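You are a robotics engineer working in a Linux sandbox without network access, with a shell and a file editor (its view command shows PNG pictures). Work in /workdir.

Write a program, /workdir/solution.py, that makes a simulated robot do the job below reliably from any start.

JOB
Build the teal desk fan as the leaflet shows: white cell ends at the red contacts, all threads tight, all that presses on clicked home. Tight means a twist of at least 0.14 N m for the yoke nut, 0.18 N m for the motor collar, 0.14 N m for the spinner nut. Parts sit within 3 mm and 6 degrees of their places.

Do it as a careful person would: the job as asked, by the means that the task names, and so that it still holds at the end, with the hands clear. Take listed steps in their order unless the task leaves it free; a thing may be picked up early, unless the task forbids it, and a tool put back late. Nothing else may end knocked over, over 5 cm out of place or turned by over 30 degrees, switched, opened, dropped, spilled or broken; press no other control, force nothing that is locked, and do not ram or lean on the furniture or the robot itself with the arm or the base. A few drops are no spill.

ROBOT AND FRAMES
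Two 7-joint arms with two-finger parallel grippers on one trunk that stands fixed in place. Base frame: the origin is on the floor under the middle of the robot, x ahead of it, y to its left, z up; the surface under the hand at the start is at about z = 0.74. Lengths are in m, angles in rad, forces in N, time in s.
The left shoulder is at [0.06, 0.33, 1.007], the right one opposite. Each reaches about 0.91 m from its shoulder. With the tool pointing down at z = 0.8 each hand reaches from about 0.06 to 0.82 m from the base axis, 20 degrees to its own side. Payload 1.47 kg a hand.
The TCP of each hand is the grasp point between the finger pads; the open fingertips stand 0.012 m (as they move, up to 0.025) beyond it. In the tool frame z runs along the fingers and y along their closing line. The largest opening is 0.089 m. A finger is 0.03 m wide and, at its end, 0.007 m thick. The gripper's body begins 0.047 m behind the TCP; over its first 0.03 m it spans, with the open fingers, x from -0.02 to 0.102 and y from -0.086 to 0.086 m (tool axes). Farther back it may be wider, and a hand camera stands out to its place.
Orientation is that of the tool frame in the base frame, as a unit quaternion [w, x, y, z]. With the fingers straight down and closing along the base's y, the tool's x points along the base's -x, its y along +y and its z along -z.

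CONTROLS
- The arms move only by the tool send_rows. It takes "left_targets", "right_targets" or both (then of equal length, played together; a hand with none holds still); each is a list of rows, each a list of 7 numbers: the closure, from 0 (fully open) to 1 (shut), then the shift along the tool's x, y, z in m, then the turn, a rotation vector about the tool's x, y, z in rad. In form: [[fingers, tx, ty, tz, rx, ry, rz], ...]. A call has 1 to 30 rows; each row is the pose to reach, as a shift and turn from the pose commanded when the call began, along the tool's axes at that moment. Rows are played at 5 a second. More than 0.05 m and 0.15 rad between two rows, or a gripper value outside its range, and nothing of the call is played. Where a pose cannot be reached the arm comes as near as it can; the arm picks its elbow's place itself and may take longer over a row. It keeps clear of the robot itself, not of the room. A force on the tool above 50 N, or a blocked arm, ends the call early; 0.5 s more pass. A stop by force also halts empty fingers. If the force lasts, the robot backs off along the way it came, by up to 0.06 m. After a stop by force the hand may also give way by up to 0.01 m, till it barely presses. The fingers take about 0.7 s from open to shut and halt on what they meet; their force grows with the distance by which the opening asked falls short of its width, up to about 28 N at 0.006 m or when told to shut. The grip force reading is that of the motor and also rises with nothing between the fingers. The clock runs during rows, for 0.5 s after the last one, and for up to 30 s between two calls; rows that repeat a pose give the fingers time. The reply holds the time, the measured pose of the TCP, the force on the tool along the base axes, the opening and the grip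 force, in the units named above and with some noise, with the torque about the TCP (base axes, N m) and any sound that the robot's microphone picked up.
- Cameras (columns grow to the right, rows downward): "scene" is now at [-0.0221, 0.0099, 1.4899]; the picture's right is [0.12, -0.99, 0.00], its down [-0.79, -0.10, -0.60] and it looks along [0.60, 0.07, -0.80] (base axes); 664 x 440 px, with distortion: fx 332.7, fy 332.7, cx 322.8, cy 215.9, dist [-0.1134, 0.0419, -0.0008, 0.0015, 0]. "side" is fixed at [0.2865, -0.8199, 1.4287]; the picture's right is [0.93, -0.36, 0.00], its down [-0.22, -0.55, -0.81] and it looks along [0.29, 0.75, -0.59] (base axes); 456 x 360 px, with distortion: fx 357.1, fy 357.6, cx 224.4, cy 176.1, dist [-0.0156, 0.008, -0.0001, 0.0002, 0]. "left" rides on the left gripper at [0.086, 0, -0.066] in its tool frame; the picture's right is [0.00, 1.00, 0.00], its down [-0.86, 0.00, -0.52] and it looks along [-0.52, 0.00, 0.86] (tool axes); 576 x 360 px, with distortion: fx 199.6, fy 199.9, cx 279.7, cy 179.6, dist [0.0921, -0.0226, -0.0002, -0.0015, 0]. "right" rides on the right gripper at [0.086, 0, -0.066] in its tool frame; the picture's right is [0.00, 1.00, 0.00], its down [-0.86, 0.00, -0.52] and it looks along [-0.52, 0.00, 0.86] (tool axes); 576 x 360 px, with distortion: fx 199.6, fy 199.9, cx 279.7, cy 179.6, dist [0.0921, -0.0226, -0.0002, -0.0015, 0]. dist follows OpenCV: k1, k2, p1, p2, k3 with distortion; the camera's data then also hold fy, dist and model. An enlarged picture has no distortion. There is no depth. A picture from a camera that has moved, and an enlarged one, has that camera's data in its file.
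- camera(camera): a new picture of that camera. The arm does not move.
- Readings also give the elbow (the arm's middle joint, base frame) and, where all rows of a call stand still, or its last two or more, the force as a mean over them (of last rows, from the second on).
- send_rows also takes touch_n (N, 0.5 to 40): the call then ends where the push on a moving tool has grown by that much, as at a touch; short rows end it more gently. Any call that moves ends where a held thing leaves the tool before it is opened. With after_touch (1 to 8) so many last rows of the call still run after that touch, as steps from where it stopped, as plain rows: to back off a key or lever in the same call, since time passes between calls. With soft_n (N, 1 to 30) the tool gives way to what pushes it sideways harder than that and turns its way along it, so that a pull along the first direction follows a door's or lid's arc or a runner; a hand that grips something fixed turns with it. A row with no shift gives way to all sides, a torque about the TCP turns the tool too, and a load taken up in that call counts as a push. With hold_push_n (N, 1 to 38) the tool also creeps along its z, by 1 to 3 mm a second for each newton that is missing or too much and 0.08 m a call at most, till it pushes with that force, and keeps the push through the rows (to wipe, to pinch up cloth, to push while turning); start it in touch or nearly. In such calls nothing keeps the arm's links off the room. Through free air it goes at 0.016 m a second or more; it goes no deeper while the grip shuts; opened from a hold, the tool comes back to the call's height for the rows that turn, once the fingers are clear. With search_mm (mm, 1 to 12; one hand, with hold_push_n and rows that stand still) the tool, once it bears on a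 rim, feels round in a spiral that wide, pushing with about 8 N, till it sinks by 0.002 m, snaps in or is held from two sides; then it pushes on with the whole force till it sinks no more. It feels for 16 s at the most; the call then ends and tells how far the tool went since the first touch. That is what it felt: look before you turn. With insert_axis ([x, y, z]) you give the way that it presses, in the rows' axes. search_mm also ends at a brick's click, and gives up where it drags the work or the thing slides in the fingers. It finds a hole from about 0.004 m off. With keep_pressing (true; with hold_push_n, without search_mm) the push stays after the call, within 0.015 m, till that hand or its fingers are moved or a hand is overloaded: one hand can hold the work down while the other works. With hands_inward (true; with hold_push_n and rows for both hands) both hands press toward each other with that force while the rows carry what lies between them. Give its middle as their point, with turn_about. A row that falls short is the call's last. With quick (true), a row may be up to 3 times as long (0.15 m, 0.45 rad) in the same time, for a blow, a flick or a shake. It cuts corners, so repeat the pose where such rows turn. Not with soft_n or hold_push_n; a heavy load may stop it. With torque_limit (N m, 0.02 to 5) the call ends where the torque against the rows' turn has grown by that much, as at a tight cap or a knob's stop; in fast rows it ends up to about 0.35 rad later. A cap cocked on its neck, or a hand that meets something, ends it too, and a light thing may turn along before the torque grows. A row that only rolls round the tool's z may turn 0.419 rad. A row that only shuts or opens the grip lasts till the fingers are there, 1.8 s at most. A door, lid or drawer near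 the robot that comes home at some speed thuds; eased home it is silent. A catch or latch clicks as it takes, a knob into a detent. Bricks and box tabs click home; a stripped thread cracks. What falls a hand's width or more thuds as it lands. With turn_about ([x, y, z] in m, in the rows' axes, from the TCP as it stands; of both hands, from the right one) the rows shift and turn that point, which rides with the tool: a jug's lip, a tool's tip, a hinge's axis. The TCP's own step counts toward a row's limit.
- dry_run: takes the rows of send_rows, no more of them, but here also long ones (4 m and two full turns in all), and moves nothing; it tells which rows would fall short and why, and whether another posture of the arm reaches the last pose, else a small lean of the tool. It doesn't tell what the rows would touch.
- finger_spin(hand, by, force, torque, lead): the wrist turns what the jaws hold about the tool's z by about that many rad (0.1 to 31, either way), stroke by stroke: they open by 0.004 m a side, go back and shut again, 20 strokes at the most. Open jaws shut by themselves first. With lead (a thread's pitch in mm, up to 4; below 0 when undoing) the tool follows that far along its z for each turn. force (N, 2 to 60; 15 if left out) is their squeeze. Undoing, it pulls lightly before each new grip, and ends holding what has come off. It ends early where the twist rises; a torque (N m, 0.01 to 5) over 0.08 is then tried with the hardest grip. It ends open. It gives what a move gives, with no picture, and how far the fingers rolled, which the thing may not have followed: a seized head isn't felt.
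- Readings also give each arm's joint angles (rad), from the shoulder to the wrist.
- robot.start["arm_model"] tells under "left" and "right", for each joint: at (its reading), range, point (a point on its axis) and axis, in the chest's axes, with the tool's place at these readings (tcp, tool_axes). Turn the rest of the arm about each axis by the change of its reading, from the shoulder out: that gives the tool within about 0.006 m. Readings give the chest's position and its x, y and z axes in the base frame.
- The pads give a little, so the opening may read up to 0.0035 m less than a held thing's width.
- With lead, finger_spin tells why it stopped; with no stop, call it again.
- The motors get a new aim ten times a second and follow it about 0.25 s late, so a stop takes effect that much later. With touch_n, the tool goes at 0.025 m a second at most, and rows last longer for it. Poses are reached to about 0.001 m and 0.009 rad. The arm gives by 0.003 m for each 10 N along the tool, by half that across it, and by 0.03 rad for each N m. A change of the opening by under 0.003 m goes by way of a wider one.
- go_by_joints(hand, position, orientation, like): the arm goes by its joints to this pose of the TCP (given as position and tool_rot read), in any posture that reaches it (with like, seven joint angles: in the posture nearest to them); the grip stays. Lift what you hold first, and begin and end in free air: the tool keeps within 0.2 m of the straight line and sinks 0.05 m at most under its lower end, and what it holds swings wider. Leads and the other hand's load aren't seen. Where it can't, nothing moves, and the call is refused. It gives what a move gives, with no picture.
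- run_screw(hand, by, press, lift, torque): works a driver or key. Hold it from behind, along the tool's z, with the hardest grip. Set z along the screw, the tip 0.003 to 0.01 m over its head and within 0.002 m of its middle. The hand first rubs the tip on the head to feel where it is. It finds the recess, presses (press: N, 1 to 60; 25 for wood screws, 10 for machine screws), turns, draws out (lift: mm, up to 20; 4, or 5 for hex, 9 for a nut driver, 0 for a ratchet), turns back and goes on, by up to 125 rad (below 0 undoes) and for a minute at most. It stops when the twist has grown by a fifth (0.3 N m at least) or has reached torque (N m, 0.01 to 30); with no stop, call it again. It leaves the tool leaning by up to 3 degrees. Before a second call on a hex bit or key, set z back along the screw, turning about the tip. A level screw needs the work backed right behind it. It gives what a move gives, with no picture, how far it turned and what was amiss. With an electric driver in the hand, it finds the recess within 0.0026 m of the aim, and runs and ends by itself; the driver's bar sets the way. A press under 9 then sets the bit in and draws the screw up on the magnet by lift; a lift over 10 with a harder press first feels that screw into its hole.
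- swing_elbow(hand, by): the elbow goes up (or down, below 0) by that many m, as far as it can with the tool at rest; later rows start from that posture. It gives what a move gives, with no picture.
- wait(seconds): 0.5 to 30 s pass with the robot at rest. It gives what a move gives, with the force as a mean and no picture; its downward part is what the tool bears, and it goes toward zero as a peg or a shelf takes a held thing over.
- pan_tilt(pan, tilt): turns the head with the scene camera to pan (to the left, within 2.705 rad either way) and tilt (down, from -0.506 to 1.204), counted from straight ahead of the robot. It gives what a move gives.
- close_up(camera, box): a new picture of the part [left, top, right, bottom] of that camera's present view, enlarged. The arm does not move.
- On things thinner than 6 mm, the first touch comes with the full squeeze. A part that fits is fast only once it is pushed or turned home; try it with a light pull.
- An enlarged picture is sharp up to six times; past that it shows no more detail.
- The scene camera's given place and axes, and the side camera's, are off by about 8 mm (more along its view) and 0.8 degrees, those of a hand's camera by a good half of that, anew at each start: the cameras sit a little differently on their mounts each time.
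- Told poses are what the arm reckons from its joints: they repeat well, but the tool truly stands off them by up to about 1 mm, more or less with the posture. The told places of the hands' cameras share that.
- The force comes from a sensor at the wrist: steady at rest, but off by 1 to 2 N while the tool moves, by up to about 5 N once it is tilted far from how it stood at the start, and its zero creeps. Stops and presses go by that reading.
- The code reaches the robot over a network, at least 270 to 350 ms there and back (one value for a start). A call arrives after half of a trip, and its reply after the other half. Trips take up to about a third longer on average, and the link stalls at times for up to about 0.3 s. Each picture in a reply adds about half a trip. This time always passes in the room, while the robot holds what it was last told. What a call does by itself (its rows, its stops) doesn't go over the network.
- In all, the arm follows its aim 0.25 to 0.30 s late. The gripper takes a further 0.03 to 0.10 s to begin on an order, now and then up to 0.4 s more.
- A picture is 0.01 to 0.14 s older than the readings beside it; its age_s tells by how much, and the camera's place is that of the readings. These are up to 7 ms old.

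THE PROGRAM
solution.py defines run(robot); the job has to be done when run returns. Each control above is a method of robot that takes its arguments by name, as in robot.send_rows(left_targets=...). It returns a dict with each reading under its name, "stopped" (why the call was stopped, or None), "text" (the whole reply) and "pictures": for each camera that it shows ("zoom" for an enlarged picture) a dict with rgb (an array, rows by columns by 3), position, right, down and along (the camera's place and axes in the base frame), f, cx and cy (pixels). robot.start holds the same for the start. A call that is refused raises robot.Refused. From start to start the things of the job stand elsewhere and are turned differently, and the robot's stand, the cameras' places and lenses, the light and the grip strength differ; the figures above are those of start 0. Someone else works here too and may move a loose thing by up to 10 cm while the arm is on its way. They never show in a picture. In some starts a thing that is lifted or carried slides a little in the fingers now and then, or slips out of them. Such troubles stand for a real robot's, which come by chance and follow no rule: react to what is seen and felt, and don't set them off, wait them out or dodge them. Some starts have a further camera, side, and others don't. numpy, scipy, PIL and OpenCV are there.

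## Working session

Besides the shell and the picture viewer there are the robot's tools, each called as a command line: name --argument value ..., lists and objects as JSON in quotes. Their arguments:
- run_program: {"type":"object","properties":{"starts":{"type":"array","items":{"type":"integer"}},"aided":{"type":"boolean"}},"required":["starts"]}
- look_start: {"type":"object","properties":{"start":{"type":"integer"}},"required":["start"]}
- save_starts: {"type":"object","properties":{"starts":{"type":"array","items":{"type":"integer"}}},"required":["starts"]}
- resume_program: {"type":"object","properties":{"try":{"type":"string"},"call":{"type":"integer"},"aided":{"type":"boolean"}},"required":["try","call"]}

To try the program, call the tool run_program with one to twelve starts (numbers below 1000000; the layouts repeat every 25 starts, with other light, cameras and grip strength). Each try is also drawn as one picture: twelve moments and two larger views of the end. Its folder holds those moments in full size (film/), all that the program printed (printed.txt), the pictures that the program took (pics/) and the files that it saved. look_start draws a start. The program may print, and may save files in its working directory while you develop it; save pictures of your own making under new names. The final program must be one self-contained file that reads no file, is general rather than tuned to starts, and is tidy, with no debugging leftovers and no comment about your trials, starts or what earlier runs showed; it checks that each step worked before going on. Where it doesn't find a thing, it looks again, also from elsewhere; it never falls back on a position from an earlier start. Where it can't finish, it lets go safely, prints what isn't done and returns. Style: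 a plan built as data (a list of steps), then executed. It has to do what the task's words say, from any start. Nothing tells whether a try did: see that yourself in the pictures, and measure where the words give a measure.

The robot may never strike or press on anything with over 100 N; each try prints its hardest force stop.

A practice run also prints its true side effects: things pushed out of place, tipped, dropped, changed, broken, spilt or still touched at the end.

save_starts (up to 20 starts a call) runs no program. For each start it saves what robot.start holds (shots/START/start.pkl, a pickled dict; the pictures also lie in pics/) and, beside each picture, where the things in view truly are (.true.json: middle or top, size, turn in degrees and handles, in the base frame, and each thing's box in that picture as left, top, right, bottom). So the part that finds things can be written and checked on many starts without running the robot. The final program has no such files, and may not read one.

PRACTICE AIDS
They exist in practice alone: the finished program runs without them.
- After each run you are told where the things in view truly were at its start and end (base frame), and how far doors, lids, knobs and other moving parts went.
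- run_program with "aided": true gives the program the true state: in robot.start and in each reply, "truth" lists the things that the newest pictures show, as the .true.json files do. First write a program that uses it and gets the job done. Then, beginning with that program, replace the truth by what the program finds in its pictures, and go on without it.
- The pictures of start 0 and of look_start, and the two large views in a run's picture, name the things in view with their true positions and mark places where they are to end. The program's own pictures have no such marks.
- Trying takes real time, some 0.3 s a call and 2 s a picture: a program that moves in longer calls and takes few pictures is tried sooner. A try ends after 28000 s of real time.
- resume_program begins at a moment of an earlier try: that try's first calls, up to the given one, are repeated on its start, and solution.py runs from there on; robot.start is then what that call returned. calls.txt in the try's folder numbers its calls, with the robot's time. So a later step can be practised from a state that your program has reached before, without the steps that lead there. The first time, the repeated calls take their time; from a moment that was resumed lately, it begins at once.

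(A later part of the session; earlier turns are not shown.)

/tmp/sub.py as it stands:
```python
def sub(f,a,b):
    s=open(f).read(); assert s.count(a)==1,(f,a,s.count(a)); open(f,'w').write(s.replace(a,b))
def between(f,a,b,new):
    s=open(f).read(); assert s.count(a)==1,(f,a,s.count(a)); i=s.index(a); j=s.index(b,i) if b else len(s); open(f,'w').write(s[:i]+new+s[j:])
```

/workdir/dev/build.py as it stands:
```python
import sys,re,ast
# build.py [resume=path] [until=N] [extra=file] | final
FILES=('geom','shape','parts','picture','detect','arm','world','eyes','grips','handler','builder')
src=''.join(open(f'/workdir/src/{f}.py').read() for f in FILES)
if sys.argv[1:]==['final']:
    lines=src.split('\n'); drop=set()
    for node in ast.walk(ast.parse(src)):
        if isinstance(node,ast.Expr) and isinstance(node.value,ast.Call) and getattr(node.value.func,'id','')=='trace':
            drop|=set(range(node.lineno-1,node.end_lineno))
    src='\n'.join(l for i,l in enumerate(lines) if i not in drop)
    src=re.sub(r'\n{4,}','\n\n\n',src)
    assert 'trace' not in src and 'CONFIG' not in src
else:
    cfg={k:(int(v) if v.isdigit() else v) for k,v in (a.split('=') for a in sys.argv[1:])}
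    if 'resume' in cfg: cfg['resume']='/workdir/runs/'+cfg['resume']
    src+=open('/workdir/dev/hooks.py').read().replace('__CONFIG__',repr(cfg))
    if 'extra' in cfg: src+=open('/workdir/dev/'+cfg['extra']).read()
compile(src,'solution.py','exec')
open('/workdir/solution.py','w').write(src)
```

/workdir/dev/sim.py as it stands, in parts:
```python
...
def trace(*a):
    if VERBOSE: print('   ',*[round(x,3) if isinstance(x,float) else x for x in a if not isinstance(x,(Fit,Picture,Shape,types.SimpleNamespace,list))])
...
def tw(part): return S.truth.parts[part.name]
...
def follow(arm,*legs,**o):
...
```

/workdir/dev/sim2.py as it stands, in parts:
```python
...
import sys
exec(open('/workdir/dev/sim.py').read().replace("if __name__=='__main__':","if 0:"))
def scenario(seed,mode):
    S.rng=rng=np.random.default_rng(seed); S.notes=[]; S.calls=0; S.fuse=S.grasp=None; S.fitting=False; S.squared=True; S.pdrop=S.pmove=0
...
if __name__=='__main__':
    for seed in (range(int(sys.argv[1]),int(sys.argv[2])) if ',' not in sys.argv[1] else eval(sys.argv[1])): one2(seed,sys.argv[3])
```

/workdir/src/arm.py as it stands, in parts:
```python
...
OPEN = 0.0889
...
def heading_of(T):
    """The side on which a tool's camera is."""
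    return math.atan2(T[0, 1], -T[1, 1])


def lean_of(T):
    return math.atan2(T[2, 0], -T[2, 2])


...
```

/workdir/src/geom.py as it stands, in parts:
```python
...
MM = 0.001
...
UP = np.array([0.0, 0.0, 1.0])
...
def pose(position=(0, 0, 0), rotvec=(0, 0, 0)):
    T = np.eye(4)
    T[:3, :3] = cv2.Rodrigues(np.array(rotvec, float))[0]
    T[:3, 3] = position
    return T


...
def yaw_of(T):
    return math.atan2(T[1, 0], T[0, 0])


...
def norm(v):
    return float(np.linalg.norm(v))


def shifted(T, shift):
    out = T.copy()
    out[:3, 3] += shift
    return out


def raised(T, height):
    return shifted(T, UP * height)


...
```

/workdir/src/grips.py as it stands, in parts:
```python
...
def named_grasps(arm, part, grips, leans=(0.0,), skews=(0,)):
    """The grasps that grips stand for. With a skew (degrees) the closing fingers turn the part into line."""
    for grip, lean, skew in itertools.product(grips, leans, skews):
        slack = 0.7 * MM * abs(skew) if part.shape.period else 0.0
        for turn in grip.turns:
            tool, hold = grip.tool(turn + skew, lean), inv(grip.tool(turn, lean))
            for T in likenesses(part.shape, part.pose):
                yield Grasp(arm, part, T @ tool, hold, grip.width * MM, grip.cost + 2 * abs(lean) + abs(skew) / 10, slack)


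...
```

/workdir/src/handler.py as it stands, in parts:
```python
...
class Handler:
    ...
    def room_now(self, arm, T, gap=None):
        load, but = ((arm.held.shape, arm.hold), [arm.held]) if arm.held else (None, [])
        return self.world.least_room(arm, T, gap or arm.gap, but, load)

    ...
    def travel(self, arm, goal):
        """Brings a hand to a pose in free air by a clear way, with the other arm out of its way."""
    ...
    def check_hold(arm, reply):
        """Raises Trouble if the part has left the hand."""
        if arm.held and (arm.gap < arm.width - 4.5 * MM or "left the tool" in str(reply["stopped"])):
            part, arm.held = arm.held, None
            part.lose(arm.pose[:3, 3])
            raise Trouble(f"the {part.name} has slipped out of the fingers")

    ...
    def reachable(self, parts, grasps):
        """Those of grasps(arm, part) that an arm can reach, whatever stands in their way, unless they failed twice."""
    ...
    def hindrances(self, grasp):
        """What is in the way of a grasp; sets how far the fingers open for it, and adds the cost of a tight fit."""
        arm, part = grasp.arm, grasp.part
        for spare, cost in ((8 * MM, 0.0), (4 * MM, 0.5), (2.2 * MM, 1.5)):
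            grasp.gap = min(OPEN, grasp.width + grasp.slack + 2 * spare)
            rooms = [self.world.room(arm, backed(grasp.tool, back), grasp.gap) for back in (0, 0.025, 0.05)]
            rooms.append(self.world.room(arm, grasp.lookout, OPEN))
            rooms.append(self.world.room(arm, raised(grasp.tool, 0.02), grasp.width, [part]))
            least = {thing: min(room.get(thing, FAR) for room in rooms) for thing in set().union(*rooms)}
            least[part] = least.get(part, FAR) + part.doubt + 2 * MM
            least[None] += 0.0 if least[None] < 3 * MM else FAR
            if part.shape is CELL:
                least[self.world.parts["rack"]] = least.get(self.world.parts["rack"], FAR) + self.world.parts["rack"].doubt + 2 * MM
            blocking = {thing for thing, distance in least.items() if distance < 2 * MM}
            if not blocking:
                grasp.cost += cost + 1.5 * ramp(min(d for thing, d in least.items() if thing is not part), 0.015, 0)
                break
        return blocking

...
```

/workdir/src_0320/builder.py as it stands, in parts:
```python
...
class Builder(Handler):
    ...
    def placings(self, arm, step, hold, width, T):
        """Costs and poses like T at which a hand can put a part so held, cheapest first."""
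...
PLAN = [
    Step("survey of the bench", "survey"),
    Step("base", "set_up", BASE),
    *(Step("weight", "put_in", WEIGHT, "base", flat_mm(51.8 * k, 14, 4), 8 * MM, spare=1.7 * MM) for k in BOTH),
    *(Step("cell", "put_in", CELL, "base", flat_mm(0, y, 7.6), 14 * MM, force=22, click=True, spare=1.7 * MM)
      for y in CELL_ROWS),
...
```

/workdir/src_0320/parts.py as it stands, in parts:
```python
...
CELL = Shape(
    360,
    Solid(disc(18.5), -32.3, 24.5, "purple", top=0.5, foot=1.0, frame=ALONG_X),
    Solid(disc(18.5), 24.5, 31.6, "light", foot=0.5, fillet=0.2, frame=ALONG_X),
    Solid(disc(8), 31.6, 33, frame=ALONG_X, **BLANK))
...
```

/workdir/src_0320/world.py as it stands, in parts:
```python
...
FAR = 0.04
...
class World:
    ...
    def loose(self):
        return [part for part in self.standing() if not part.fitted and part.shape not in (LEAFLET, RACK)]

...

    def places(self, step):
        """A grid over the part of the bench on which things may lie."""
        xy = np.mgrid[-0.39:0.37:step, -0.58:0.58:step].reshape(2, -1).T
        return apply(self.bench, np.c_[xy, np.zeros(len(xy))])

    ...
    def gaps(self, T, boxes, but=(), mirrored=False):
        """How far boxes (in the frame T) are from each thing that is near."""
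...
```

```bash
cd /workdir/dev; cat > d4.py <<'E'
import sys; A=sys.argv[1:]; sys.argv=['x']
exec(open('/workdir/dev/sim2.py').read().replace("if __name__=='__main__':\n    for seed in (","if 0:\n    for seed in ("))
import collections
b,step,info=scenario(int(A[0]),A[1]); print(info)
p=next(p for p in b.world.parts.values() if p.pose is None); p.pose=tw(p).pose.copy(); p.doubt=2*MM; b.world.leaflet.doubt=3*MM
print('yaw',math.degrees(yaw_of(p.pose)),p.pose[:3,2],{k.name:round(v*1000) for k,v in b.world.gaps(p.pose,np.array([[p.shape.corners.min(0),p.shape.corners.max(0)]]),[p]).items()})
R=[]
for g in b.reachable([p],functools.partial(fetching_grasps,awkward=True)):
    room=b.world.room(g.arm,g.tool,g.width+g.slack+4.4*MM,[p]); k=min(room,key=lambda k:room[k]+(k is None)*2*MM)
    R.append((room[k],getattr(k,'name',None),g))
R.sort(key=lambda r:-r[0])
for r,n,g in R[:10]: print(round(r*1000,1),n,g.arm.side,'lean',round(math.degrees(lean_of(g.tool))),'head',round(math.degrees(heading_of(g.tool))),round(g.width*1000),round(g.slack*1000),[getattr(x,'name',x) for x in b.hindrances(g)])
E
python d4.py 7 near; python d4.py 506 far
```

```text
knob2 at [ 0.02 -0.08] site [0.5  0.06] tilt 90 gap 3
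yaw -71.90366684816107 [-0.95 -0.31  0.  ] {'base': 3, 'shell': 3, 'cell2': 38, 'rack': 1, 'weight2': 14}
-2.0 shell right lean 46 head 108 14 0 ['rack', 'shell']
-2.1 shell right lean 38 head 108 14 0 ['base', 'rack', 'shell', 'weight2']
-2.3 shell right lean 42 head 108 14 0 ['rack', 'shell', 'weight2']
-2.4 shell right lean 53 head 108 14 0 ['rack', 'shell']
-2.5 shell right lean 42 head 108 14 0 ['rack', 'shell']
-2.6 shell left lean 42 head 73 14 9 ['rack', 'shell']
-2.6 shell right lean 42 head 73 14 9 ['rack', 'shell']
-2.6 shell left lean 53 head 73 14 9 ['rack', 'shell']
-2.6 shell right lean 53 head 73 14 9 ['rack', 'shell']
-2.6 shell left lean 38 head 73 14 9 ['base', 'rack', 'shell', 'weight2']
clip2 at [ 0.01 -0.1 ] site [0.41 0.  ] tilt 0 gap 10
yaw 14.702775244077097 [0. 0. 1.] {'base': 10, 'shell': 10, 'yoke': 21, 'weight2': 20}
2.2 shell left lean -33 head -97 14 15 ['yoke']
2.1 yoke left lean -33 head -90 14 10 ['yoke']
2.1 yoke right lean -33 head -90 14 10 ['yoke']
1.8 yoke right lean 53 head 90 14 10 ['yoke']
1.2 yoke right lean 53 head 83 14 15 ['yoke']
0.5 yoke right lean 53 head 75 14 21 ['yoke']
-0.2 yoke left lean 53 head 67 14 27 ['yoke']
-0.2 yoke right lean 53 head 67 14 27 ['yoke']
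-0.4 yoke right lean 53 head 98 14 5 ['yoke']
-0.6 yoke left lean -33 head -82 14 5 ['yoke']
```

```bash
cd /workdir/runs; for d in 01[0-9]_* 02[01]_*; do [ -f $d/log.txt ] && grep -H -B3 -A0 "slipped" $d/log.txt | grep "shut\|slipped\|held" | cut -c1-130; done | tail -40; grep -h "left the tool" */replies.txt | sort | uniq -c | cut -c1-200 | head
```

```text
010_start4/log.txt-[35 85s] shut base 73.20 73.30 [-1.  -0.4  0.7] None 
010_start4/log.txt:[37 89s] TROUBLE the base has slipped out of the fingers 
010_start4/log.txt-[169 282s] shut knob2 20.00 20.00 [-0.5 -0.1  0.2] None 
010_start4/log.txt:[172 287s] TROUBLE the knob2 has slipped out of the fingers 
014_start6/log.txt:[67 134s] TROUBLE the weight1 has slipped out of the fingers 
014_start6/log.txt-[83 155s] shut weight1 64.00 64.00 [-0.4  0.3  0.2] None 
014_start6/log.txt:[84 156s] TROUBLE the weight1 has slipped out of the fingers 
016_start4/log.txt-[206 354s] shut weight1 64.00 64.00 [-0.4 -0.4  0.4] None 
016_start4/log.txt:[208 357s] TROUBLE the weight1 has slipped out of the fingers 
017_start4/log.txt-[175 278s] shut shell 7.60 8.00 [-0.2 -0.2  0.4] None 
017_start4/log.txt:[177 280s] TROUBLE the shell has slipped out of the fingers 
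021_start28/log.txt-[35 87s] shut shell 7.20 8.00 [-0.4  0.4  0.2] None 
021_start28/log.txt:[37 89s] TROUBLE the shell has slipped out of the fingers 
021_start28/log.txt-[99 172s] shut weight1 64.00 64.00 [ 0.  -0.3 -0.2] None 
021_start28/log.txt:[101 174s] TROUBLE the weight1 has slipped out of the fingers 
021_start37/log.txt-[128 220s] shut cell2 18.50 18.40 [ 0.1  0.2 -0.3] None 
021_start37/log.txt:[129 221s] TROUBLE the cell2 has slipped out of the fingers 
021_start43/log.txt-[163 263s] shut board 50.00 49.70 [-0.1  0.7  0. ] None 
021_start43/log.txt:[166 268s] TROUBLE the board has slipped out of the fingers 
      3 stopped (left hand): the held thing left the tool; the commanded pose is now the measured one
      5 stopped (right hand): the held thing left the tool; the commanded pose is now the measured one
```

```bash
cd /workdir/dev; cat > x_drop.py <<'E'


# drop injection (development only)
DROPS = {51: (2, 3, 4, 5, 6), 54: (8, 9, 11, 13, 14), 56: (15, 16, 17, 18), 59: (7, 10, 12, 20, 21), 60: (6, 9, 14, 15, 18, 21)}
START = int(os.getcwd().split('start')[-1])
DROPPED = set()
_sight_up = Builder.sight_up


def dropping_sight_up(builder, arm, step):
    number = PLAN.index(step)
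    if number not in DROPS.get(START, ()) or number in DROPPED:
        return _sight_up(builder, arm, step)
    DROPPED.add(number)
    rng = np.random.default_rng(START * 100 + number)
    host = builder.world.parts[step.host]
    like = builder.placings(arm, step, arm.hold, arm.width, host.pose @ step.place)[0][1]
    view = like @ inv(arm.hold) @ pose((-step.view[0], 0, -step.entry - step.view[1]))
    back = (arm.pose - view)[:3, 3] * (1, 1, 0)
    far = rng.uniform(0, 0.05)
    T = shifted(view, back / norm(back) * far + UP * rng.uniform(0, 0.01))
    while builder.room_now(arm, T) < 0.01:
        T = raised(T, 0.005)
    builder.travel(arm, T)
    trace('INJECTED DROP', arm.held.name, far, (arm.pose @ arm.hold - host.pose @ step.place)[:3, 3] * 1000)
    arm.follow(min(OPEN, arm.width + 0.008), arm.aim, arm.aim)
    builder.check_hold(arm, dict(stopped='left the tool'))


Builder.sight_up = dropping_sight_up
E
python build.py extra=x_drop.py; OMP_NUM_THREADS=1 timeout 300 python sim.py 20 23 0.1 | cut -c1-250
```

```text
20 layout 20 ok drops 5 fetches 7 stood 3 calls 447 cpu 13 
21 layout 21 ok drops 5 fetches 9 stood 1 calls 445 cpu 243 
22 layout 22 ok drops 2 fetches 5 stood 0 calls 343 cpu 13 
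```

```bash
cd /workdir/dev; sed -i 's/^    if VERBOSE: print(.   .,/    if VERBOSE: print(round(time.process_time()),/' sim.py; OMP_NUM_THREADS=1 timeout 300 python sim.py 21 22 0 v | grep "NOTE\|take\|TROUBLE\|layout\|site" | cut -c1-150
```

```text
1 site [0.41 0.   0.74]
1 NOTE fetch motor
1 take motor left lean 0 [0.4  0.07 0.77]
1 take base left lean 0 [0.6  0.17 0.77]
1 take weight2 left lean 0 [0.49 0.23 0.77]
2 take weight1 left lean 0 [ 0.52 -0.07  0.77]
2 NOTE fetch cell2
194 take cell2 left lean 0 [0.51 0.06 0.78]
194 take cell2 left lean 0 [0.6  0.18 0.77]
194 take cell1 left lean 0 [0.55 0.03 0.77]
194 take board left lean 0 [ 0.62 -0.05  0.78]
194 take shell left lean 0 [0.51 0.38 0.8 ]
195 take knob1 left lean 0 [0.49 0.14 0.77]
195 NOTE fetch knob2
197 take knob2 left lean -24 [0.75 0.02 0.77]
197 take knob2 left lean 0 [0.54 0.2  0.77]
197 NOTE fetch yoke
198 take yoke right lean 15 [ 0.77 -0.17  0.82]
198 take yoke right lean 0 [ 0.37 -0.27  0.83]
198 take nut right lean 0 [ 0.77 -0.24  0.77]
198 take drum left lean 0 [0.73 0.36 0.77]
198 take clip2 right lean 0 [ 0.58 -0.17  0.77]
199 NOTE fetch clip1
200 take clip1 left lean -24 [ 0.35 -0.12  0.77]
200 take clip1 left lean 0 [0.54 0.2  0.77]
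200 take motor left lean 0 [0.38 0.22 0.78]
200 take collar right lean 0 [ 0.56 -0.29  0.77]
201 take impeller left lean 0 [0.5  0.57 0.78]
203 NOTE fetch spinner
205 take spinner left lean -14 [0.5  0.1  0.77]
205 take spinner left lean 0 [0.54 0.18 0.77]
206 NOTE fetch grille
206 take grille left lean 33 [0.84 0.59 0.79]
206 take grille left lean 0 [0.54 0.48 0.79]
207 take cap right lean 0 [ 0.46 -0.16  0.77]
21 layout 21 ok drops 0 fetches 7 stood 0 calls 370 cpu 207 
```

```bash
cd /workdir/src; cat > /tmp/e1.py <<'E'
from sub import *
sub('grips.py','grip.cost + 2 * abs(lean) + abs(skew) / 10, slack)','grip.cost + max(2 * lean, -4 * lean) + abs(skew) / 10, slack)')
between('handler.py','''            least[part] = least.get(part, FAR) + part.doubt + 2 * MM''','''            blocking = {''','''            least[None] += 0.0 if least[None] < 3 * MM else FAR
            for thing in self.world.kit(part):
                least[thing] = least.get(thing, FAR) + thing.doubt + 2 * MM
''')
sub('world.py','''    def places(self, step):''','''    def kit(self, part):
        """A part, and what may be as close to the fingers as it is: for a cell, the rack and what lies in that."""
        if part.shape is not CELL:
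            return {part}
        return {part, self.parts["rack"], *(other for other in self.loose() if other.shape is CELL and other.aslant)}

    def places(self, step):''')
E
PYTHONPATH=../dev python /tmp/e1.py; cd ../dev;  OMP_NUM_THREADS=1 timeout 300 python sim.py 21 22 0 v | grep "NOTE\|take\|TROUBLE\|layout\|site" | cut -c1-150 | grep -v "lean 0 " ; python build.py extra=x_drop.py
```

```text
1 site [0.41 0.   0.74]
1 NOTE fetch motor
2 NOTE fetch knob2
4 take knob2 left lean 42 [0.75 0.02 0.77]
5 NOTE fetch yoke
5 take yoke right lean 15 [ 0.77 -0.17  0.82]
6 NOTE fetch clip1
8 take clip1 right lean 38 [ 0.35 -0.12  0.77]
12 NOTE fetch spinner
16 take spinner left lean -14 [0.5  0.1  0.77]
16 NOTE fetch grille
16 take grille left lean 33 [0.84 0.59 0.79]
21 layout 21 ok drops 0 fetches 6 stood 0 calls 358 cpu 17 
```

run_program --starts '[58,62,71,72,53,51,54,56,59,60]' --aided true

```text
start 58: the program ran to its end; ended at 268 s after 168 calls; force stops 0; side effects: none; picture: runs/025_start58/film.png
truly, at the start (base frame, m): desk fan base middle [0.729, -0.232, 0.75], turned 100.0 degrees; steel weight middle [0.674, -0.532, 0.75], turned -89.0 degrees; steel weight middle [0.57, -0.573, 0.75], turned 9.0 degrees; fan yoke middle [0.785, -0.432, 0.795], turned -89.0 degrees; fan drum middle [0.793, 0.058, 0.766], turned -91.0 degrees; fan motor middle [0.507, -0.192, 0.767], turned 172.0 degrees; desk fan impeller middle [0.405, 0.237, 0.749], turned 137.0 degrees; fan cell middle [0.652, -0.41, 0.749], turned 140.0 degrees; fan cell middle [0.523, -0.326, 0.749], turned -81.0 degrees; dial board middle [0.904, -0.429, 0.758], turned 122.0 degrees; base shell middle [0.564, -0.047, 0.765], turned -156.0 degrees; control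 knob middle [0.733, -0.394, 0.747], turned 159.0 degrees; control knob middle [0.698, -0.041, 0.747], turned -86.0 degrees; yoke nut middle [0.674, -0.478, 0.748], turned 179.0 degrees; pivot clip middle [0.522, -0.26, 0.747], turned -152.0 degrees; pivot clip middle [0.571, -0.481, 0.747], turned -159.0 degrees
truly, at the end (base frame, m): desk fan base middle [0.41, 0.075, 0.75], turned -89.0 degrees; steel weight middle [0.424, 0.024, 0.754], turned 90.0 degrees; steel weight middle [0.423, 0.126, 0.754], turned 91.0 degrees; fan yoke middle [0.785, -0.432, 0.795], turned -89.0 degrees; fan drum middle [0.793, 0.058, 0.766], turned -91.0 degrees; fan motor middle [0.507, -0.192, 0.767], turned 172.0 degrees; desk fan impeller middle [0.405, 0.237, 0.749], turned 137.0 degrees; fan cell middle [0.406, 0.075, 0.758], turned -89.0 degrees; fan cell middle [0.44, 0.075, 0.758], turned -90.0 degrees; dial board middle [0.916, -0.429, 0.758], turned -179.0 degrees; base shell middle [0.564, -0.047, 0.765], turned -156.0 degrees; control knob middle [0.733, -0.394, 0.747], turned 159.0 degrees; control knob middle [0.698, -0.041, 0.747], turned -86.0 degrees; yoke nut middle [0.674, -0.478, 0.748], turned 179.0 degrees; pivot clip middle [0.522, -0.26, 0.747], turned -152.0 degrees; pivot clip middle [0.571, -0.481, 0.747], turned -159.0 degrees
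dial board: the fingers did not get the board
dial board: the board cannot be reached
dial board: the board cannot be reached
dial board: the board cannot be reached
dial board: the board cannot be reached
dial board: the board cannot be reached
dial board: the board cannot be reached
dial board: the board cannot be reached
dial board: the board cannot be reached
dial board: the board cannot be reached
Not done: dial board, shell, knob, knob, yoke, yoke nut, drum, clip, clip, motor, motor collar, impeller, spinner nut, yoke square on the shell, grille, cap.
calls 168 real 412 cpu 37

start 62: the program ran to its end; ended at 1480 s after 897 calls; force stops 0; side effects: none; picture: runs/025_start62/film.png
truly, at the start (base frame, m): desk fan base middle [0.6, -0.06, 0.75], turned -90.0 degrees; steel weight middle [0.391, -0.308, 0.75], turned 120.0 degrees; steel weight middle [0.656, -0.451, 0.75], turned -113.0 degrees; fan yoke middle [0.762, -0.431, 0.795], turned -83.0 degrees; fan drum middle [0.743, 0.127, 0.766], turned -87.0 degrees; fan motor middle [0.383, -0.139, 0.767], turned -45.0 degrees; desk fan impeller middle [0.438, 0.355, 0.749], turned 88.0 degrees; fan cell middle [0.489, -0.307, 0.749], turned 16.0 degrees; fan cell middle [0.508, -0.093, 0.749], turned 83.0 degrees; dial board middle [0.424, -0.497, 0.758], turned -153.0 degrees; base shell middle [0.482, 0.115, 0.765], turned -67.0 degrees; control knob middle [0.642, -0.261, 0.747], turned -72.0 degrees; control knob middle [0.739, -0.128, 0.747], turned -37.0 degrees; yoke nut middle [0.782, -0.075, 0.748], turned 64.0 degrees; pivot clip middle [0.589, -0.362, 0.747], turned -95.0 degrees; pivot clip middle [0.501, -0.451, 0.747], turned -102.0 degrees
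truly, at the end (base frame, m): desk fan base middle [0.414, 0.054, 0.75], turned -91.0 degrees; steel weight middle [0.429, 0.105, 0.754], turned -91.0 degrees; steel weight middle [0.426, 0.003, 0.754], turned 89.0 degrees; fan yoke middle [0.428, 0.053, 0.829], turned -91.0 degrees; fan drum middle [0.428, 0.054, 0.866], turned 89.0 degrees; fan motor middle [0.428, 0.054, 0.871], turned -92.0 degrees; desk fan impeller middle [0.428, 0.053, 0.88], turned 99.0 degrees; fan cell middle [0.41, 0.054, 0.758], turned -91.0 degrees; fan cell middle [0.444, 0.053, 0.757], turned -91.0 degrees; dial board middle [0.372, 0.055, 0.766], turned -91.0 degrees; base shell middle [0.414, 0.054, 0.772], turned -91.0 degrees; control knob middle [0.373, 0.077, 0.782], turned -73.0 degrees; control knob middle [0.372, 0.033, 0.782], turned -82.0 degrees; yoke nut middle [0.428, 0.054, 0.788], turned -167.0 degrees; pivot clip middle [0.429, 0.129, 0.887], turned -91.0 degrees; pivot clip middle [0.426, -0.023, 0.887], turned 89.0 degrees
clip: the clip2 does not go home
clip: the clip2 does not go home
All steps are done.
calls 897 real 2097 cpu 84

start 71: the program ran to its end; ended at 1358 s after 780 calls; force stops 0; side effects: none; picture: runs/025_start71/film.png
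truly, at the start (base frame, m): desk fan base middle [0.61, 0.172, 0.75], turned -73.0 degrees; steel weight middle [0.489, 0.228, 0.75], turned -15.0 degrees; steel weight middle [0.523, -0.069, 0.75], turned 124.0 degrees; fan yoke middle [0.762, -0.097, 0.795], turned -87.0 degrees; fan drum middle [0.736, 0.366, 0.766], turned -89.0 degrees; fan motor middle [0.396, 0.07, 0.767], turned 99.0 degrees; desk fan impeller middle [0.51, 0.572, 0.749], turned 110.0 degrees; fan cell middle [0.549, 0.025, 0.755], turned -88.0 degrees; fan cell middle [0.515, 0.024, 0.755], turned -88.0 degrees; dial board middle [0.622, -0.047, 0.758], turned 178.0 degrees; base shell middle [0.53, 0.383, 0.765], turned 81.0 degrees; control knob middle [0.757, 0.016, 0.747], turned 134.0 degrees; control knob middle [0.488, 0.146, 0.747], turned -150.0 degrees; yoke nut middle [0.77, -0.245, 0.748], turned 59.0 degrees; pivot clip middle [0.584, -0.17, 0.747], turned 152.0 degrees; pivot clip middle [0.351, -0.116, 0.747], turned -83.0 degrees
truly, at the end (base frame, m): desk fan base middle [0.412, 0.009, 0.75], turned -91.0 degrees; steel weight middle [0.427, 0.059, 0.754], turned -91.0 degrees; steel weight middle [0.426, -0.042, 0.754], turned 89.0 degrees; fan yoke middle [0.426, 0.009, 0.829], turned -91.0 degrees; fan drum middle [0.426, 0.009, 0.866], turned -91.0 degrees; fan motor middle [0.426, 0.009, 0.871], turned -91.0 degrees; desk fan impeller middle [0.426, 0.009, 0.88], turned 97.0 degrees; fan cell middle [0.408, 0.009, 0.757], turned -91.0 degrees; fan cell middle [0.442, 0.008, 0.758], turned -91.0 degrees; dial board middle [0.37, 0.009, 0.766], turned 89.0 degrees; base shell middle [0.412, 0.009, 0.772], turned -91.0 degrees; control knob middle [0.369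, -0.013, 0.782], turned -152.0 degrees; control knob middle [0.37, 0.031, 0.782], turned -76.0 degrees; yoke nut middle [0.426, 0.009, 0.788], turned 115.0 degrees; pivot clip middle [0.428, 0.085, 0.887], turned -91.0 degrees; pivot clip middle [0.424, -0.067, 0.887], turned 88.0 degrees
cell: the fingers did not get the cell2
clip: the clip1 does not go home
All steps are done.
calls 780 real 1907 cpu 84

start 72: the program ran to its end; ended at 1343 s after 748 calls; force stops 0; side effects: none; picture: runs/025_start72/film.png
truly, at the start (base frame, m): desk fan base middle [0.406, 0.024, 0.75], turned -170.0 degrees; steel weight middle [0.428, -0.383, 0.75], turned -31.0 degrees; steel weight middle [0.669, -0.413, 0.75], turned -101.0 degrees; fan yoke middle [0.751, -0.383, 0.795], turned -87.0 degrees; fan drum middle [0.669, 0.161, 0.766], turned -1.0 degrees; fan motor middle [0.633, 0.05, 0.767], turned -123.0 degrees; desk fan impeller middle [0.647, 0.352, 0.749], turned -152.0 degrees; fan cell middle [0.727, -0.115, 0.749], turned 135.0 degrees; fan cell middle [0.642, -0.112, 0.749], turned 80.0 degrees; dial board middle [0.862, -0.398, 0.758], turned 92.0 degrees; base shell middle [0.435, 0.203, 0.765], turned 13.0 degrees; control knob middle [0.66, -0.266, 0.747], turned -73.0 degrees; control knob middle [0.428, -0.186, 0.747], turned -143.0 degrees; yoke nut middle [0.752, -0.183, 0.748], turned -6.0 degrees; pivot clip middle [0.803, -0.384, 0.747], turned -2.0 degrees; pivot clip middle [0.682, -0.477, 0.747], turned 141.0 degrees
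truly, at the end (base frame, m): desk fan base middle [0.412, 0.0, 0.75], turned -92.0 degrees; steel weight middle [0.427, 0.051, 0.754], turned 87.0 degrees; steel weight middle [0.424, -0.051, 0.754], turned -92.0 degrees; fan yoke middle [0.426, 0.0, 0.829], turned -93.0 degrees; fan drum middle [0.426, 0.001, 0.866], turned 87.0 degrees; fan motor middle [0.426, 0.0, 0.871], turned -93.0 degrees; desk fan impeller middle [0.426, 0.001, 0.88], turned -120.0 degrees; fan cell middle [0.408, 0.0, 0.758], turned -92.0 degrees; fan cell middle [0.442, -0.001, 0.758], turned -92.0 degrees; dial board middle [0.37, 0.002, 0.766], turned 88.0 degrees; base shell middle [0.412, 0.0, 0.772], turned -92.0 degrees; control knob middle [0.369, -0.02, 0.782], turned -90.0 degrees; control knob middle [0.371, 0.024, 0.782], turned -159.0 degrees; yoke nut middle [0.426, 0.0, 0.788], turned -20.0 degrees; pivot clip middle [0.429, 0.076, 0.887], turned 87.0 degrees; pivot clip middle [0.423, -0.076, 0.887], turned -92.0 degrees
weight: the weight1 is not where it was seen
motor: the motor has slipped out of the fingers
solution.py:1607: RuntimeWarning: invalid value encountered in divide
  lines = [np.cross(top, UP) / norm(top[:2]) * k for k in BOTH]
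All steps are done.
calls 748 real 1837 cpu 91

start 53: the program ran to its end; ended at 1452 s after 521 calls; force stops 0; side effects: none; picture: runs/025_start53/film.png
truly, at the start (base frame, m): desk fan base middle [0.597, -0.029, 0.75], turned -88.0 degrees; steel weight middle [0.668, -0.178, 0.75], turned -53.0 degrees; steel weight middle [0.399, -0.113, 0.75], turned -110.0 degrees; fan yoke middle [0.796, -0.363, 0.795], turned -91.0 degrees; fan drum middle [0.711, 0.195, 0.766], turned 77.0 degrees; fan motor middle [0.692, -0.331, 0.767], turned 160.0 degrees; desk fan impeller middle [0.429, 0.361, 0.749], turned -150.0 degrees; fan cell middle [0.477, -0.263, 0.749], turned -30.0 degrees; fan cell middle [0.591, -0.322, 0.749], turned -40.0 degrees; dial board middle [0.737, -0.506, 0.758], turned 66.0 degrees; base shell middle [0.478, 0.134, 0.765], turned -4.0 degrees; control knob middle [0.487, -0.073, 0.747], turned 128.0 degrees; control knob middle [0.702, -0.054, 0.747], turned -23.0 degrees; yoke nut middle [0.777, 0.043, 0.748], turned -147.0 degrees; pivot clip middle [0.548, -0.403, 0.747], turned 119.0 degrees; pivot clip middle [0.581, -0.506, 0.747], turned 158.0 degrees
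truly, at the end (base frame, m): desk fan base middle [0.481, -0.04, 0.765], turned -92.0 degrees; steel weight middle [0.668, -0.178, 0.75], turned -53.0 degrees; steel weight middle [0.399, -0.113, 0.75], turned -110.0 degrees; fan yoke middle [0.796, -0.363, 0.795], turned -91.0 degrees; fan drum middle [0.711, 0.195, 0.766], turned 77.0 degrees; fan motor middle [0.692, -0.331, 0.767], turned 160.0 degrees; desk fan impeller middle [0.429, 0.361, 0.749], turned -150.0 degrees; fan cell middle [0.477, -0.263, 0.749], turned -30.0 degrees; fan cell middle [0.591, -0.322, 0.749], turned -40.0 degrees; dial board middle [0.737, -0.506, 0.758], turned 66.0 degrees; base shell middle [0.578, 0.468, 0.765], turned 30.0 degrees; control knob middle [0.485, -0.073, 0.747], turned 129.0 degrees; control knob middle [0.702, -0.054, 0.747], turned -23.0 degrees; yoke nut middle [0.777, 0.043, 0.748], turned -147.0 degrees; pivot clip middle [0.548, -0.403, 0.747], turned 119.0 degrees; pivot clip middle [0.581, -0.506, 0.747], turned 158.0 degrees
base: the base has slipped out of the fingers
base: the base is nowhere to be seen
base: the base is nowhere to be seen
base: the base is nowhere to be seen
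base: the base is nowhere to be seen
base: the base is nowhere to be seen
base: the base is nowhere to be seen
base: the base is nowhere to be seen
base: the base is nowhere to be seen
base: the base is nowhere to be seen
Not done: base, weight, weight, cell, cell, dial board, shell, knob, knob, yoke, yoke nut, drum, clip, clip, motor, motor collar, impeller, spinner nut, yoke square on the shell, grille, cap.
calls 521 real 2071 cpu 656

start 51: the program ran to its end; ended at 777 s after 570 calls; force stops 0; side effects: none; picture: runs/025_start51/film.png
truly, at the start (base frame, m): desk fan base middle [0.571, -0.009, 0.75], turned -94.0 degrees; steel weight middle [0.702, -0.409, 0.75], turned 174.0 degrees; steel weight middle [0.406, 0.037, 0.75], turned -132.0 degrees; fan yoke middle [0.773, -0.391, 0.795], turned -87.0 degrees; fan drum middle [0.738, 0.213, 0.766], turned 92.0 degrees; fan motor middle [0.566, 0.157, 0.767], turned 15.0 degrees; desk fan impeller middle [0.545, 0.393, 0.749], turned 138.0 degrees; fan cell middle [0.599, -0.235, 0.749], turned 102.0 degrees; fan cell middle [0.393, -0.166, 0.749], turned -138.0 degrees; dial board middle [0.414, -0.371, 0.758], turned 95.0 degrees; base shell middle [0.438, 0.185, 0.765], turned 109.0 degrees; control knob middle [0.696, -0.153, 0.747], turned -68.0 degrees; control knob middle [0.45, -0.285, 0.747], turned 176.0 degrees; yoke nut middle [0.694, -0.023, 0.748], turned -101.0 degrees; pivot clip middle [0.795, -0.28, 0.747], turned -3.0 degrees; pivot clip middle [0.537, -0.284, 0.747], turned -48.0 degrees
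truly, at the end (base frame, m): desk fan base middle [0.535, 0.001, 0.75], turned -92.0 degrees; steel weight middle [0.545, -0.425, 0.75], turned 169.0 degrees; steel weight middle [0.53, 0.05, 0.756], turned -110.0 degrees; fan yoke middle [0.773, -0.391, 0.795], turned -87.0 degrees; fan drum middle [0.738, 0.213, 0.766], turned 92.0 degrees; fan motor middle [0.566, 0.157, 0.767], turned 15.0 degrees; desk fan impeller middle [0.545, 0.393, 0.749], turned 138.0 degrees; fan cell middle [0.599, -0.235, 0.749], turned 102.0 degrees; fan cell middle [0.393, -0.166, 0.749], turned -138.0 degrees; dial board middle [0.414, -0.371, 0.758], turned 95.0 degrees; base shell middle [0.438, 0.185, 0.765], turned 109.0 degrees; control knob middle [0.696, -0.153, 0.747], turned -68.0 degrees; control knob middle [0.45, -0.285, 0.747], turned 176.0 degrees; yoke nut middle [0.694, -0.023, 0.748], turned -101.0 degrees; pivot clip middle [0.795, -0.28, 0.747], turned -3.0 degrees; pivot clip middle [0.537, -0.284, 0.747], turned -48.0 degrees
weight: the weight1 has slipped out of the fingers
weight: the weight2 is not where it was seen
weight: the weight2 has slipped out of the fingers
weight: the weight2 does not go home
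weight: the weight2 is not held so that it can be put in
weight: the weight2 does not go home
weight: the weight2 does not go home
weight: the weight2 is not held so that it can be put in
weight: the weight2 is not held so that it can be put in
weight: the weight2 is not held so that it can be put in
Not done: weight, weight, cell, cell, dial board, shell, knob, knob, yoke, yoke nut, drum, clip, clip, motor, motor collar, impeller, spinner nut, yoke square on the shell, grille, cap.
calls 570 real 913 cpu 69

start 54: the program ran to its end; ended at 940 s after 545 calls; force stops 0; side effects: none; picture: runs/025_start54/film.png
truly, at the start (base frame, m): desk fan base middle [0.595, -0.009, 0.75], turned -92.0 degrees; steel weight middle [0.61, -0.129, 0.75], turned 27.0 degrees; steel weight middle [0.587, -0.251, 0.75], turned -102.0 degrees; fan yoke middle [0.754, -0.367, 0.795], turned -96.0 degrees; fan drum middle [0.687, 0.175, 0.766], turned -77.0 degrees; fan motor middle [0.704, -0.047, 0.767], turned 76.0 degrees; desk fan impeller middle [0.423, 0.392, 0.749], turned 50.0 degrees; fan cell middle [0.55, -0.181, 0.755], turned -90.0 degrees; fan cell middle [0.405, -0.114, 0.749], turned 90.0 degrees; dial board middle [0.631, -0.452, 0.758], turned 165.0 degrees; base shell middle [0.378, 0.138, 0.765], turned 88.0 degrees; control knob middle [0.766, -0.2, 0.747], turned 136.0 degrees; control knob middle [0.635, -0.302, 0.747], turned 172.0 degrees; yoke nut middle [0.335, -0.163, 0.748], turned 136.0 degrees; pivot clip middle [0.497, -0.329, 0.747], turned -119.0 degrees; pivot clip middle [0.358, -0.305, 0.747], turned 2.0 degrees
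truly, at the end (base frame, m): desk fan base middle [0.498, -0.03, 0.75], turned -90.0 degrees; steel weight middle [0.512, 0.021, 0.754], turned 90.0 degrees; steel weight middle [0.512, -0.081, 0.754], turned -90.0 degrees; fan yoke middle [0.358, -0.489, 0.795], turned -118.0 degrees; fan drum middle [0.687, 0.175, 0.766], turned -77.0 degrees; fan motor middle [0.704, -0.047, 0.767], turned 76.0 degrees; desk fan impeller middle [0.423, 0.392, 0.749], turned 50.0 degrees; fan cell middle [0.494, -0.03, 0.757], turned -90.0 degrees; fan cell middle [0.528, -0.03, 0.758], turned -90.0 degrees; dial board middle [0.456, -0.03, 0.766], turned 91.0 degrees; base shell middle [0.498, -0.03, 0.772], turned -90.0 degrees; control knob middle [0.456, -0.008, 0.782], turned 91.0 degrees; control knob middle [0.477, -0.044, 0.781], turned -152.0 degrees; yoke nut middle [0.335, -0.163, 0.748], turned 136.0 degrees; pivot clip middle [0.497, -0.329, 0.747], turned -119.0 degrees; pivot clip middle [0.358, -0.305, 0.747], turned 2.0 degrees
knob: the knob2 has slipped out of the fingers
knob: the knob2 is not where it was seen
knob: the knob2 is not where it was seen
knob: the knob2 is no longer under the hand
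knob: the knob2 is not where it was seen
knob: the knob2 is not where it was seen
knob: the knob2 is not where it was seen
knob: the knob2 is not where it was seen
knob: the knob2 is not where it was seen
knob: the knob2 is not where it was seen
knob: the knob2 cannot be reached
Not done: knob, yoke, yoke nut, drum, clip, clip, motor, motor collar, impeller, spinner nut, yoke square on the shell, grille, cap.
calls 545 real 1224 cpu 170

start 56: the program ran to its end; ended at 1185 s after 546 calls; force stops 0; side effects: none; picture: runs/025_start56/film.png
truly, at the start (base frame, m): desk fan base middle [0.594, 0.073, 0.75], turned -160.0 degrees; steel weight middle [0.732, -0.099, 0.75], turned -4.0 degrees; steel weight middle [0.626, -0.213, 0.75], turned 60.0 degrees; fan yoke middle [0.709, -0.305, 0.795], turned -90.0 degrees; fan drum middle [0.725, 0.289, 0.766], turned -75.0 degrees; fan motor middle [0.552, -0.074, 0.767], turned -158.0 degrees; desk fan impeller middle [0.491, 0.41, 0.749], turned 107.0 degrees; fan cell middle [0.654, -0.147, 0.749], turned 6.0 degrees; fan cell middle [0.422, -0.007, 0.755], turned -70.0 degrees; dial board middle [0.514, -0.351, 0.758], turned -41.0 degrees; base shell middle [0.518, 0.255, 0.765], turned 4.0 degrees; control knob middle [0.467, -0.232, 0.747], turned 98.0 degrees; control knob middle [0.408, 0.127, 0.747], turned -102.0 degrees; yoke nut middle [0.633, -0.071, 0.748], turned 151.0 degrees; pivot clip middle [0.545, -0.265, 0.747], turned -144.0 degrees; pivot clip middle [0.408, -0.298, 0.747], turned 98.0 degrees
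truly, at the end (base frame, m): desk fan base middle [0.307, 0.005, 0.75], turned -90.0 degrees; steel weight middle [0.321, 0.055, 0.754], turned 90.0 degrees; steel weight middle [0.321, -0.047, 0.754], turned 89.0 degrees; fan yoke middle [0.33, 0.005, 0.831], turned -90.0 degrees; fan drum middle [0.335, 0.005, 0.867], turned -90.0 degrees; fan motor middle [0.378, -0.02, 0.861], turned 70.0 degrees; desk fan impeller middle [0.491, 0.41, 0.749], turned 107.0 degrees; fan cell middle [0.303, 0.005, 0.758], turned -90.0 degrees; fan cell middle [0.337, 0.004, 0.757], turned -91.0 degrees; dial board middle [0.265, 0.005, 0.766], turned -90.0 degrees; base shell middle [0.307, 0.005, 0.772], turned -90.0 degrees; control knob middle [0.265, -0.017, 0.782], turned 83.0 degrees; control knob middle [0.265, 0.027, 0.782], turned -71.0 degrees; yoke nut middle [0.321, 0.004, 0.788], turned 178.0 degrees; pivot clip middle [0.339, -0.071, 0.888], turned -90.0 degrees; pivot clip middle [0.339, 0.081, 0.888], turned -89.0 degrees
clip: the clip1 does not go home
motor: the motor has slipped out of the fingers
motor: the motor cannot be reached
motor: the motor cannot be reached
motor: the motor cannot be reached
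motor: the motor cannot be reached
motor: the motor cannot be reached
motor: the motor cannot be reached
motor: the motor cannot be reached
motor: the motor cannot be reached
motor: the motor cannot be reached
Not done: motor, motor collar, impeller, spinner nut, yoke square on the shell, grille, cap.
calls 546 real 1863 cpu 457

start 59: the program ran to its end; ended at 814 s after 322 calls; force stops 0; side effects: none; picture: runs/025_start59/film.png
truly, at the start (base frame, m): desk fan base middle [0.618, -0.023, 0.75], turned -124.0 degrees; steel weight middle [0.649, -0.17, 0.75], turned 37.0 degrees; steel weight middle [0.347, -0.371, 0.75], turned 33.0 degrees; fan yoke middle [0.754, -0.377, 0.795], turned -87.0 degrees; fan drum middle [0.732, 0.217, 0.766], turned -99.0 degrees; fan motor middle [0.359, -0.115, 0.767], turned 38.0 degrees; desk fan impeller middle [0.483, 0.346, 0.749], turned -1.0 degrees; fan cell middle [0.452, -0.046, 0.749], turned -89.0 degrees; fan cell middle [0.531, -0.228, 0.755], turned -68.0 degrees; dial board middle [0.368, -0.211, 0.758], turned -69.0 degrees; base shell middle [0.552, 0.168, 0.765], turned -79.0 degrees; control knob middle [0.594, -0.279, 0.747], turned -7.0 degrees; control knob middle [0.797, -0.032, 0.747], turned 137.0 degrees; yoke nut middle [0.688, -0.348, 0.748], turned 68.0 degrees; pivot clip middle [0.847, -0.382, 0.747], turned -11.0 degrees; pivot clip middle [0.656, -0.267, 0.747], turned 69.0 degrees
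truly, at the end (base frame, m): desk fan base middle [0.395, 0.09, 0.75], turned -90.0 degrees; steel weight middle [0.408, 0.038, 0.754], turned 90.0 degrees; steel weight middle [0.408, 0.141, 0.754], turned 90.0 degrees; fan yoke middle [0.439, 0.065, 0.829], turned -90.0 degrees; fan drum middle [0.732, 0.217, 0.766], turned -99.0 degrees; fan motor middle [0.359, -0.115, 0.767], turned 38.0 degrees; desk fan impeller middle [0.483, 0.346, 0.749], turned -1.0 degrees; fan cell middle [0.391, 0.09, 0.757], turned -90.0 degrees; fan cell middle [0.425, 0.09, 0.758], turned -89.0 degrees; dial board middle [0.353, 0.09, 0.766], turned -90.0 degrees; base shell middle [0.395, 0.09, 0.772], turned -90.0 degrees; control knob middle [0.353, 0.112, 0.782], turned -7.0 degrees; control knob middle [0.353, 0.068, 0.782], turned -164.0 degrees; yoke nut middle [0.688, -0.348, 0.748], turned 68.0 degrees; pivot clip middle [0.847, -0.382, 0.747], turned -11.0 degrees; pivot clip middle [0.656, -0.267, 0.747], turned 69.0 degrees
shell: the shell has slipped out of the fingers
yoke: the yoke has slipped out of the fingers
yoke: the yoke cannot be reached
yoke: the yoke cannot be reached
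yoke: the yoke cannot be reached
yoke: the yoke cannot be reached
yoke: the yoke cannot be reached
yoke: the yoke cannot be reached
yoke: the yoke cannot be reached
yoke: the yoke cannot be reached
yoke: the yoke cannot be reached
Not done: yoke, yoke nut, drum, clip, clip, motor, motor collar, impeller, spinner nut, yoke square on the shell, grille, cap.
calls 322 real 1448 cpu 461

start 60: the program ran to its end; ended at 784 s after 279 calls; force stops 0; side effects: none; picture: runs/025_start60/film.png
truly, at the start (base frame, m): desk fan base middle [0.6, -0.01, 0.75], turned -90.0 degrees; steel weight middle [0.756, -0.058, 0.75], turned 114.0 degrees; steel weight middle [0.661, -0.192, 0.75], turned -115.0 degrees; fan yoke middle [0.814, -0.373, 0.795], turned -114.0 degrees; fan drum middle [0.748, 0.161, 0.766], turned -93.0 degrees; fan motor middle [0.545, -0.313, 0.767], turned -166.0 degrees; desk fan impeller middle [0.523, 0.383, 0.749], turned 60.0 degrees; fan cell middle [0.556, -0.186, 0.755], turned -94.0 degrees; fan cell middle [0.418, -0.049, 0.749], turned -154.0 degrees; dial board middle [0.59, -0.444, 0.758], turned 43.0 degrees; base shell middle [0.531, 0.164, 0.765], turned -91.0 degrees; control knob middle [0.494, -0.072, 0.747], turned -113.0 degrees; control knob middle [0.347, -0.273, 0.747], turned -56.0 degrees; yoke nut middle [0.77, 0.002, 0.748], turned 38.0 degrees; pivot clip middle [0.642, -0.378, 0.747], turned -141.0 degrees; pivot clip middle [0.672, -0.121, 0.747], turned -97.0 degrees
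truly, at the end (base frame, m): desk fan base middle [0.365, 0.061, 0.75], turned -90.0 degrees; steel weight middle [0.379, 0.009, 0.754], turned -90.0 degrees; steel weight middle [0.379, 0.112, 0.754], turned -90.0 degrees; fan yoke middle [0.814, -0.373, 0.795], turned -114.0 degrees; fan drum middle [0.748, 0.161, 0.766], turned -93.0 degrees; fan motor middle [0.545, -0.313, 0.767], turned -166.0 degrees; desk fan impeller middle [0.523, 0.383, 0.749], turned 60.0 degrees; fan cell middle [0.395, 0.061, 0.758], turned -90.0 degrees; fan cell middle [0.361, 0.061, 0.758], turned -90.0 degrees; dial board middle [0.3, 0.031, 0.754], turned 94.0 degrees; base shell middle [0.531, 0.164, 0.765], turned -91.0 degrees; control knob middle [0.494, -0.072, 0.747], turned -113.0 degrees; control knob middle [0.347, -0.273, 0.747], turned -56.0 degrees; yoke nut middle [0.77, 0.002, 0.748], turned 38.0 degrees; pivot clip middle [0.642, -0.378, 0.747], turned -141.0 degrees; pivot clip middle [0.672, -0.121, 0.747], turned -97.0 degrees
dial board: the board has slipped out of the fingers
dial board: the board is not where it was seen
dial board: the board is not where it was seen
dial board: the board is not where it was seen
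dial board: the board cannot be reached
dial board: the board cannot be reached
dial board: the board cannot be reached
dial board: the board cannot be reached
dial board: the board cannot be reached
dial board: the board cannot be reached
Not done: dial board, shell, knob, knob, yoke, yoke nut, drum, clip, clip, motor, motor collar, impeller, spinner nut, yoke square on the shell, grille, cap.
calls 279 real 1769 cpu 773
```

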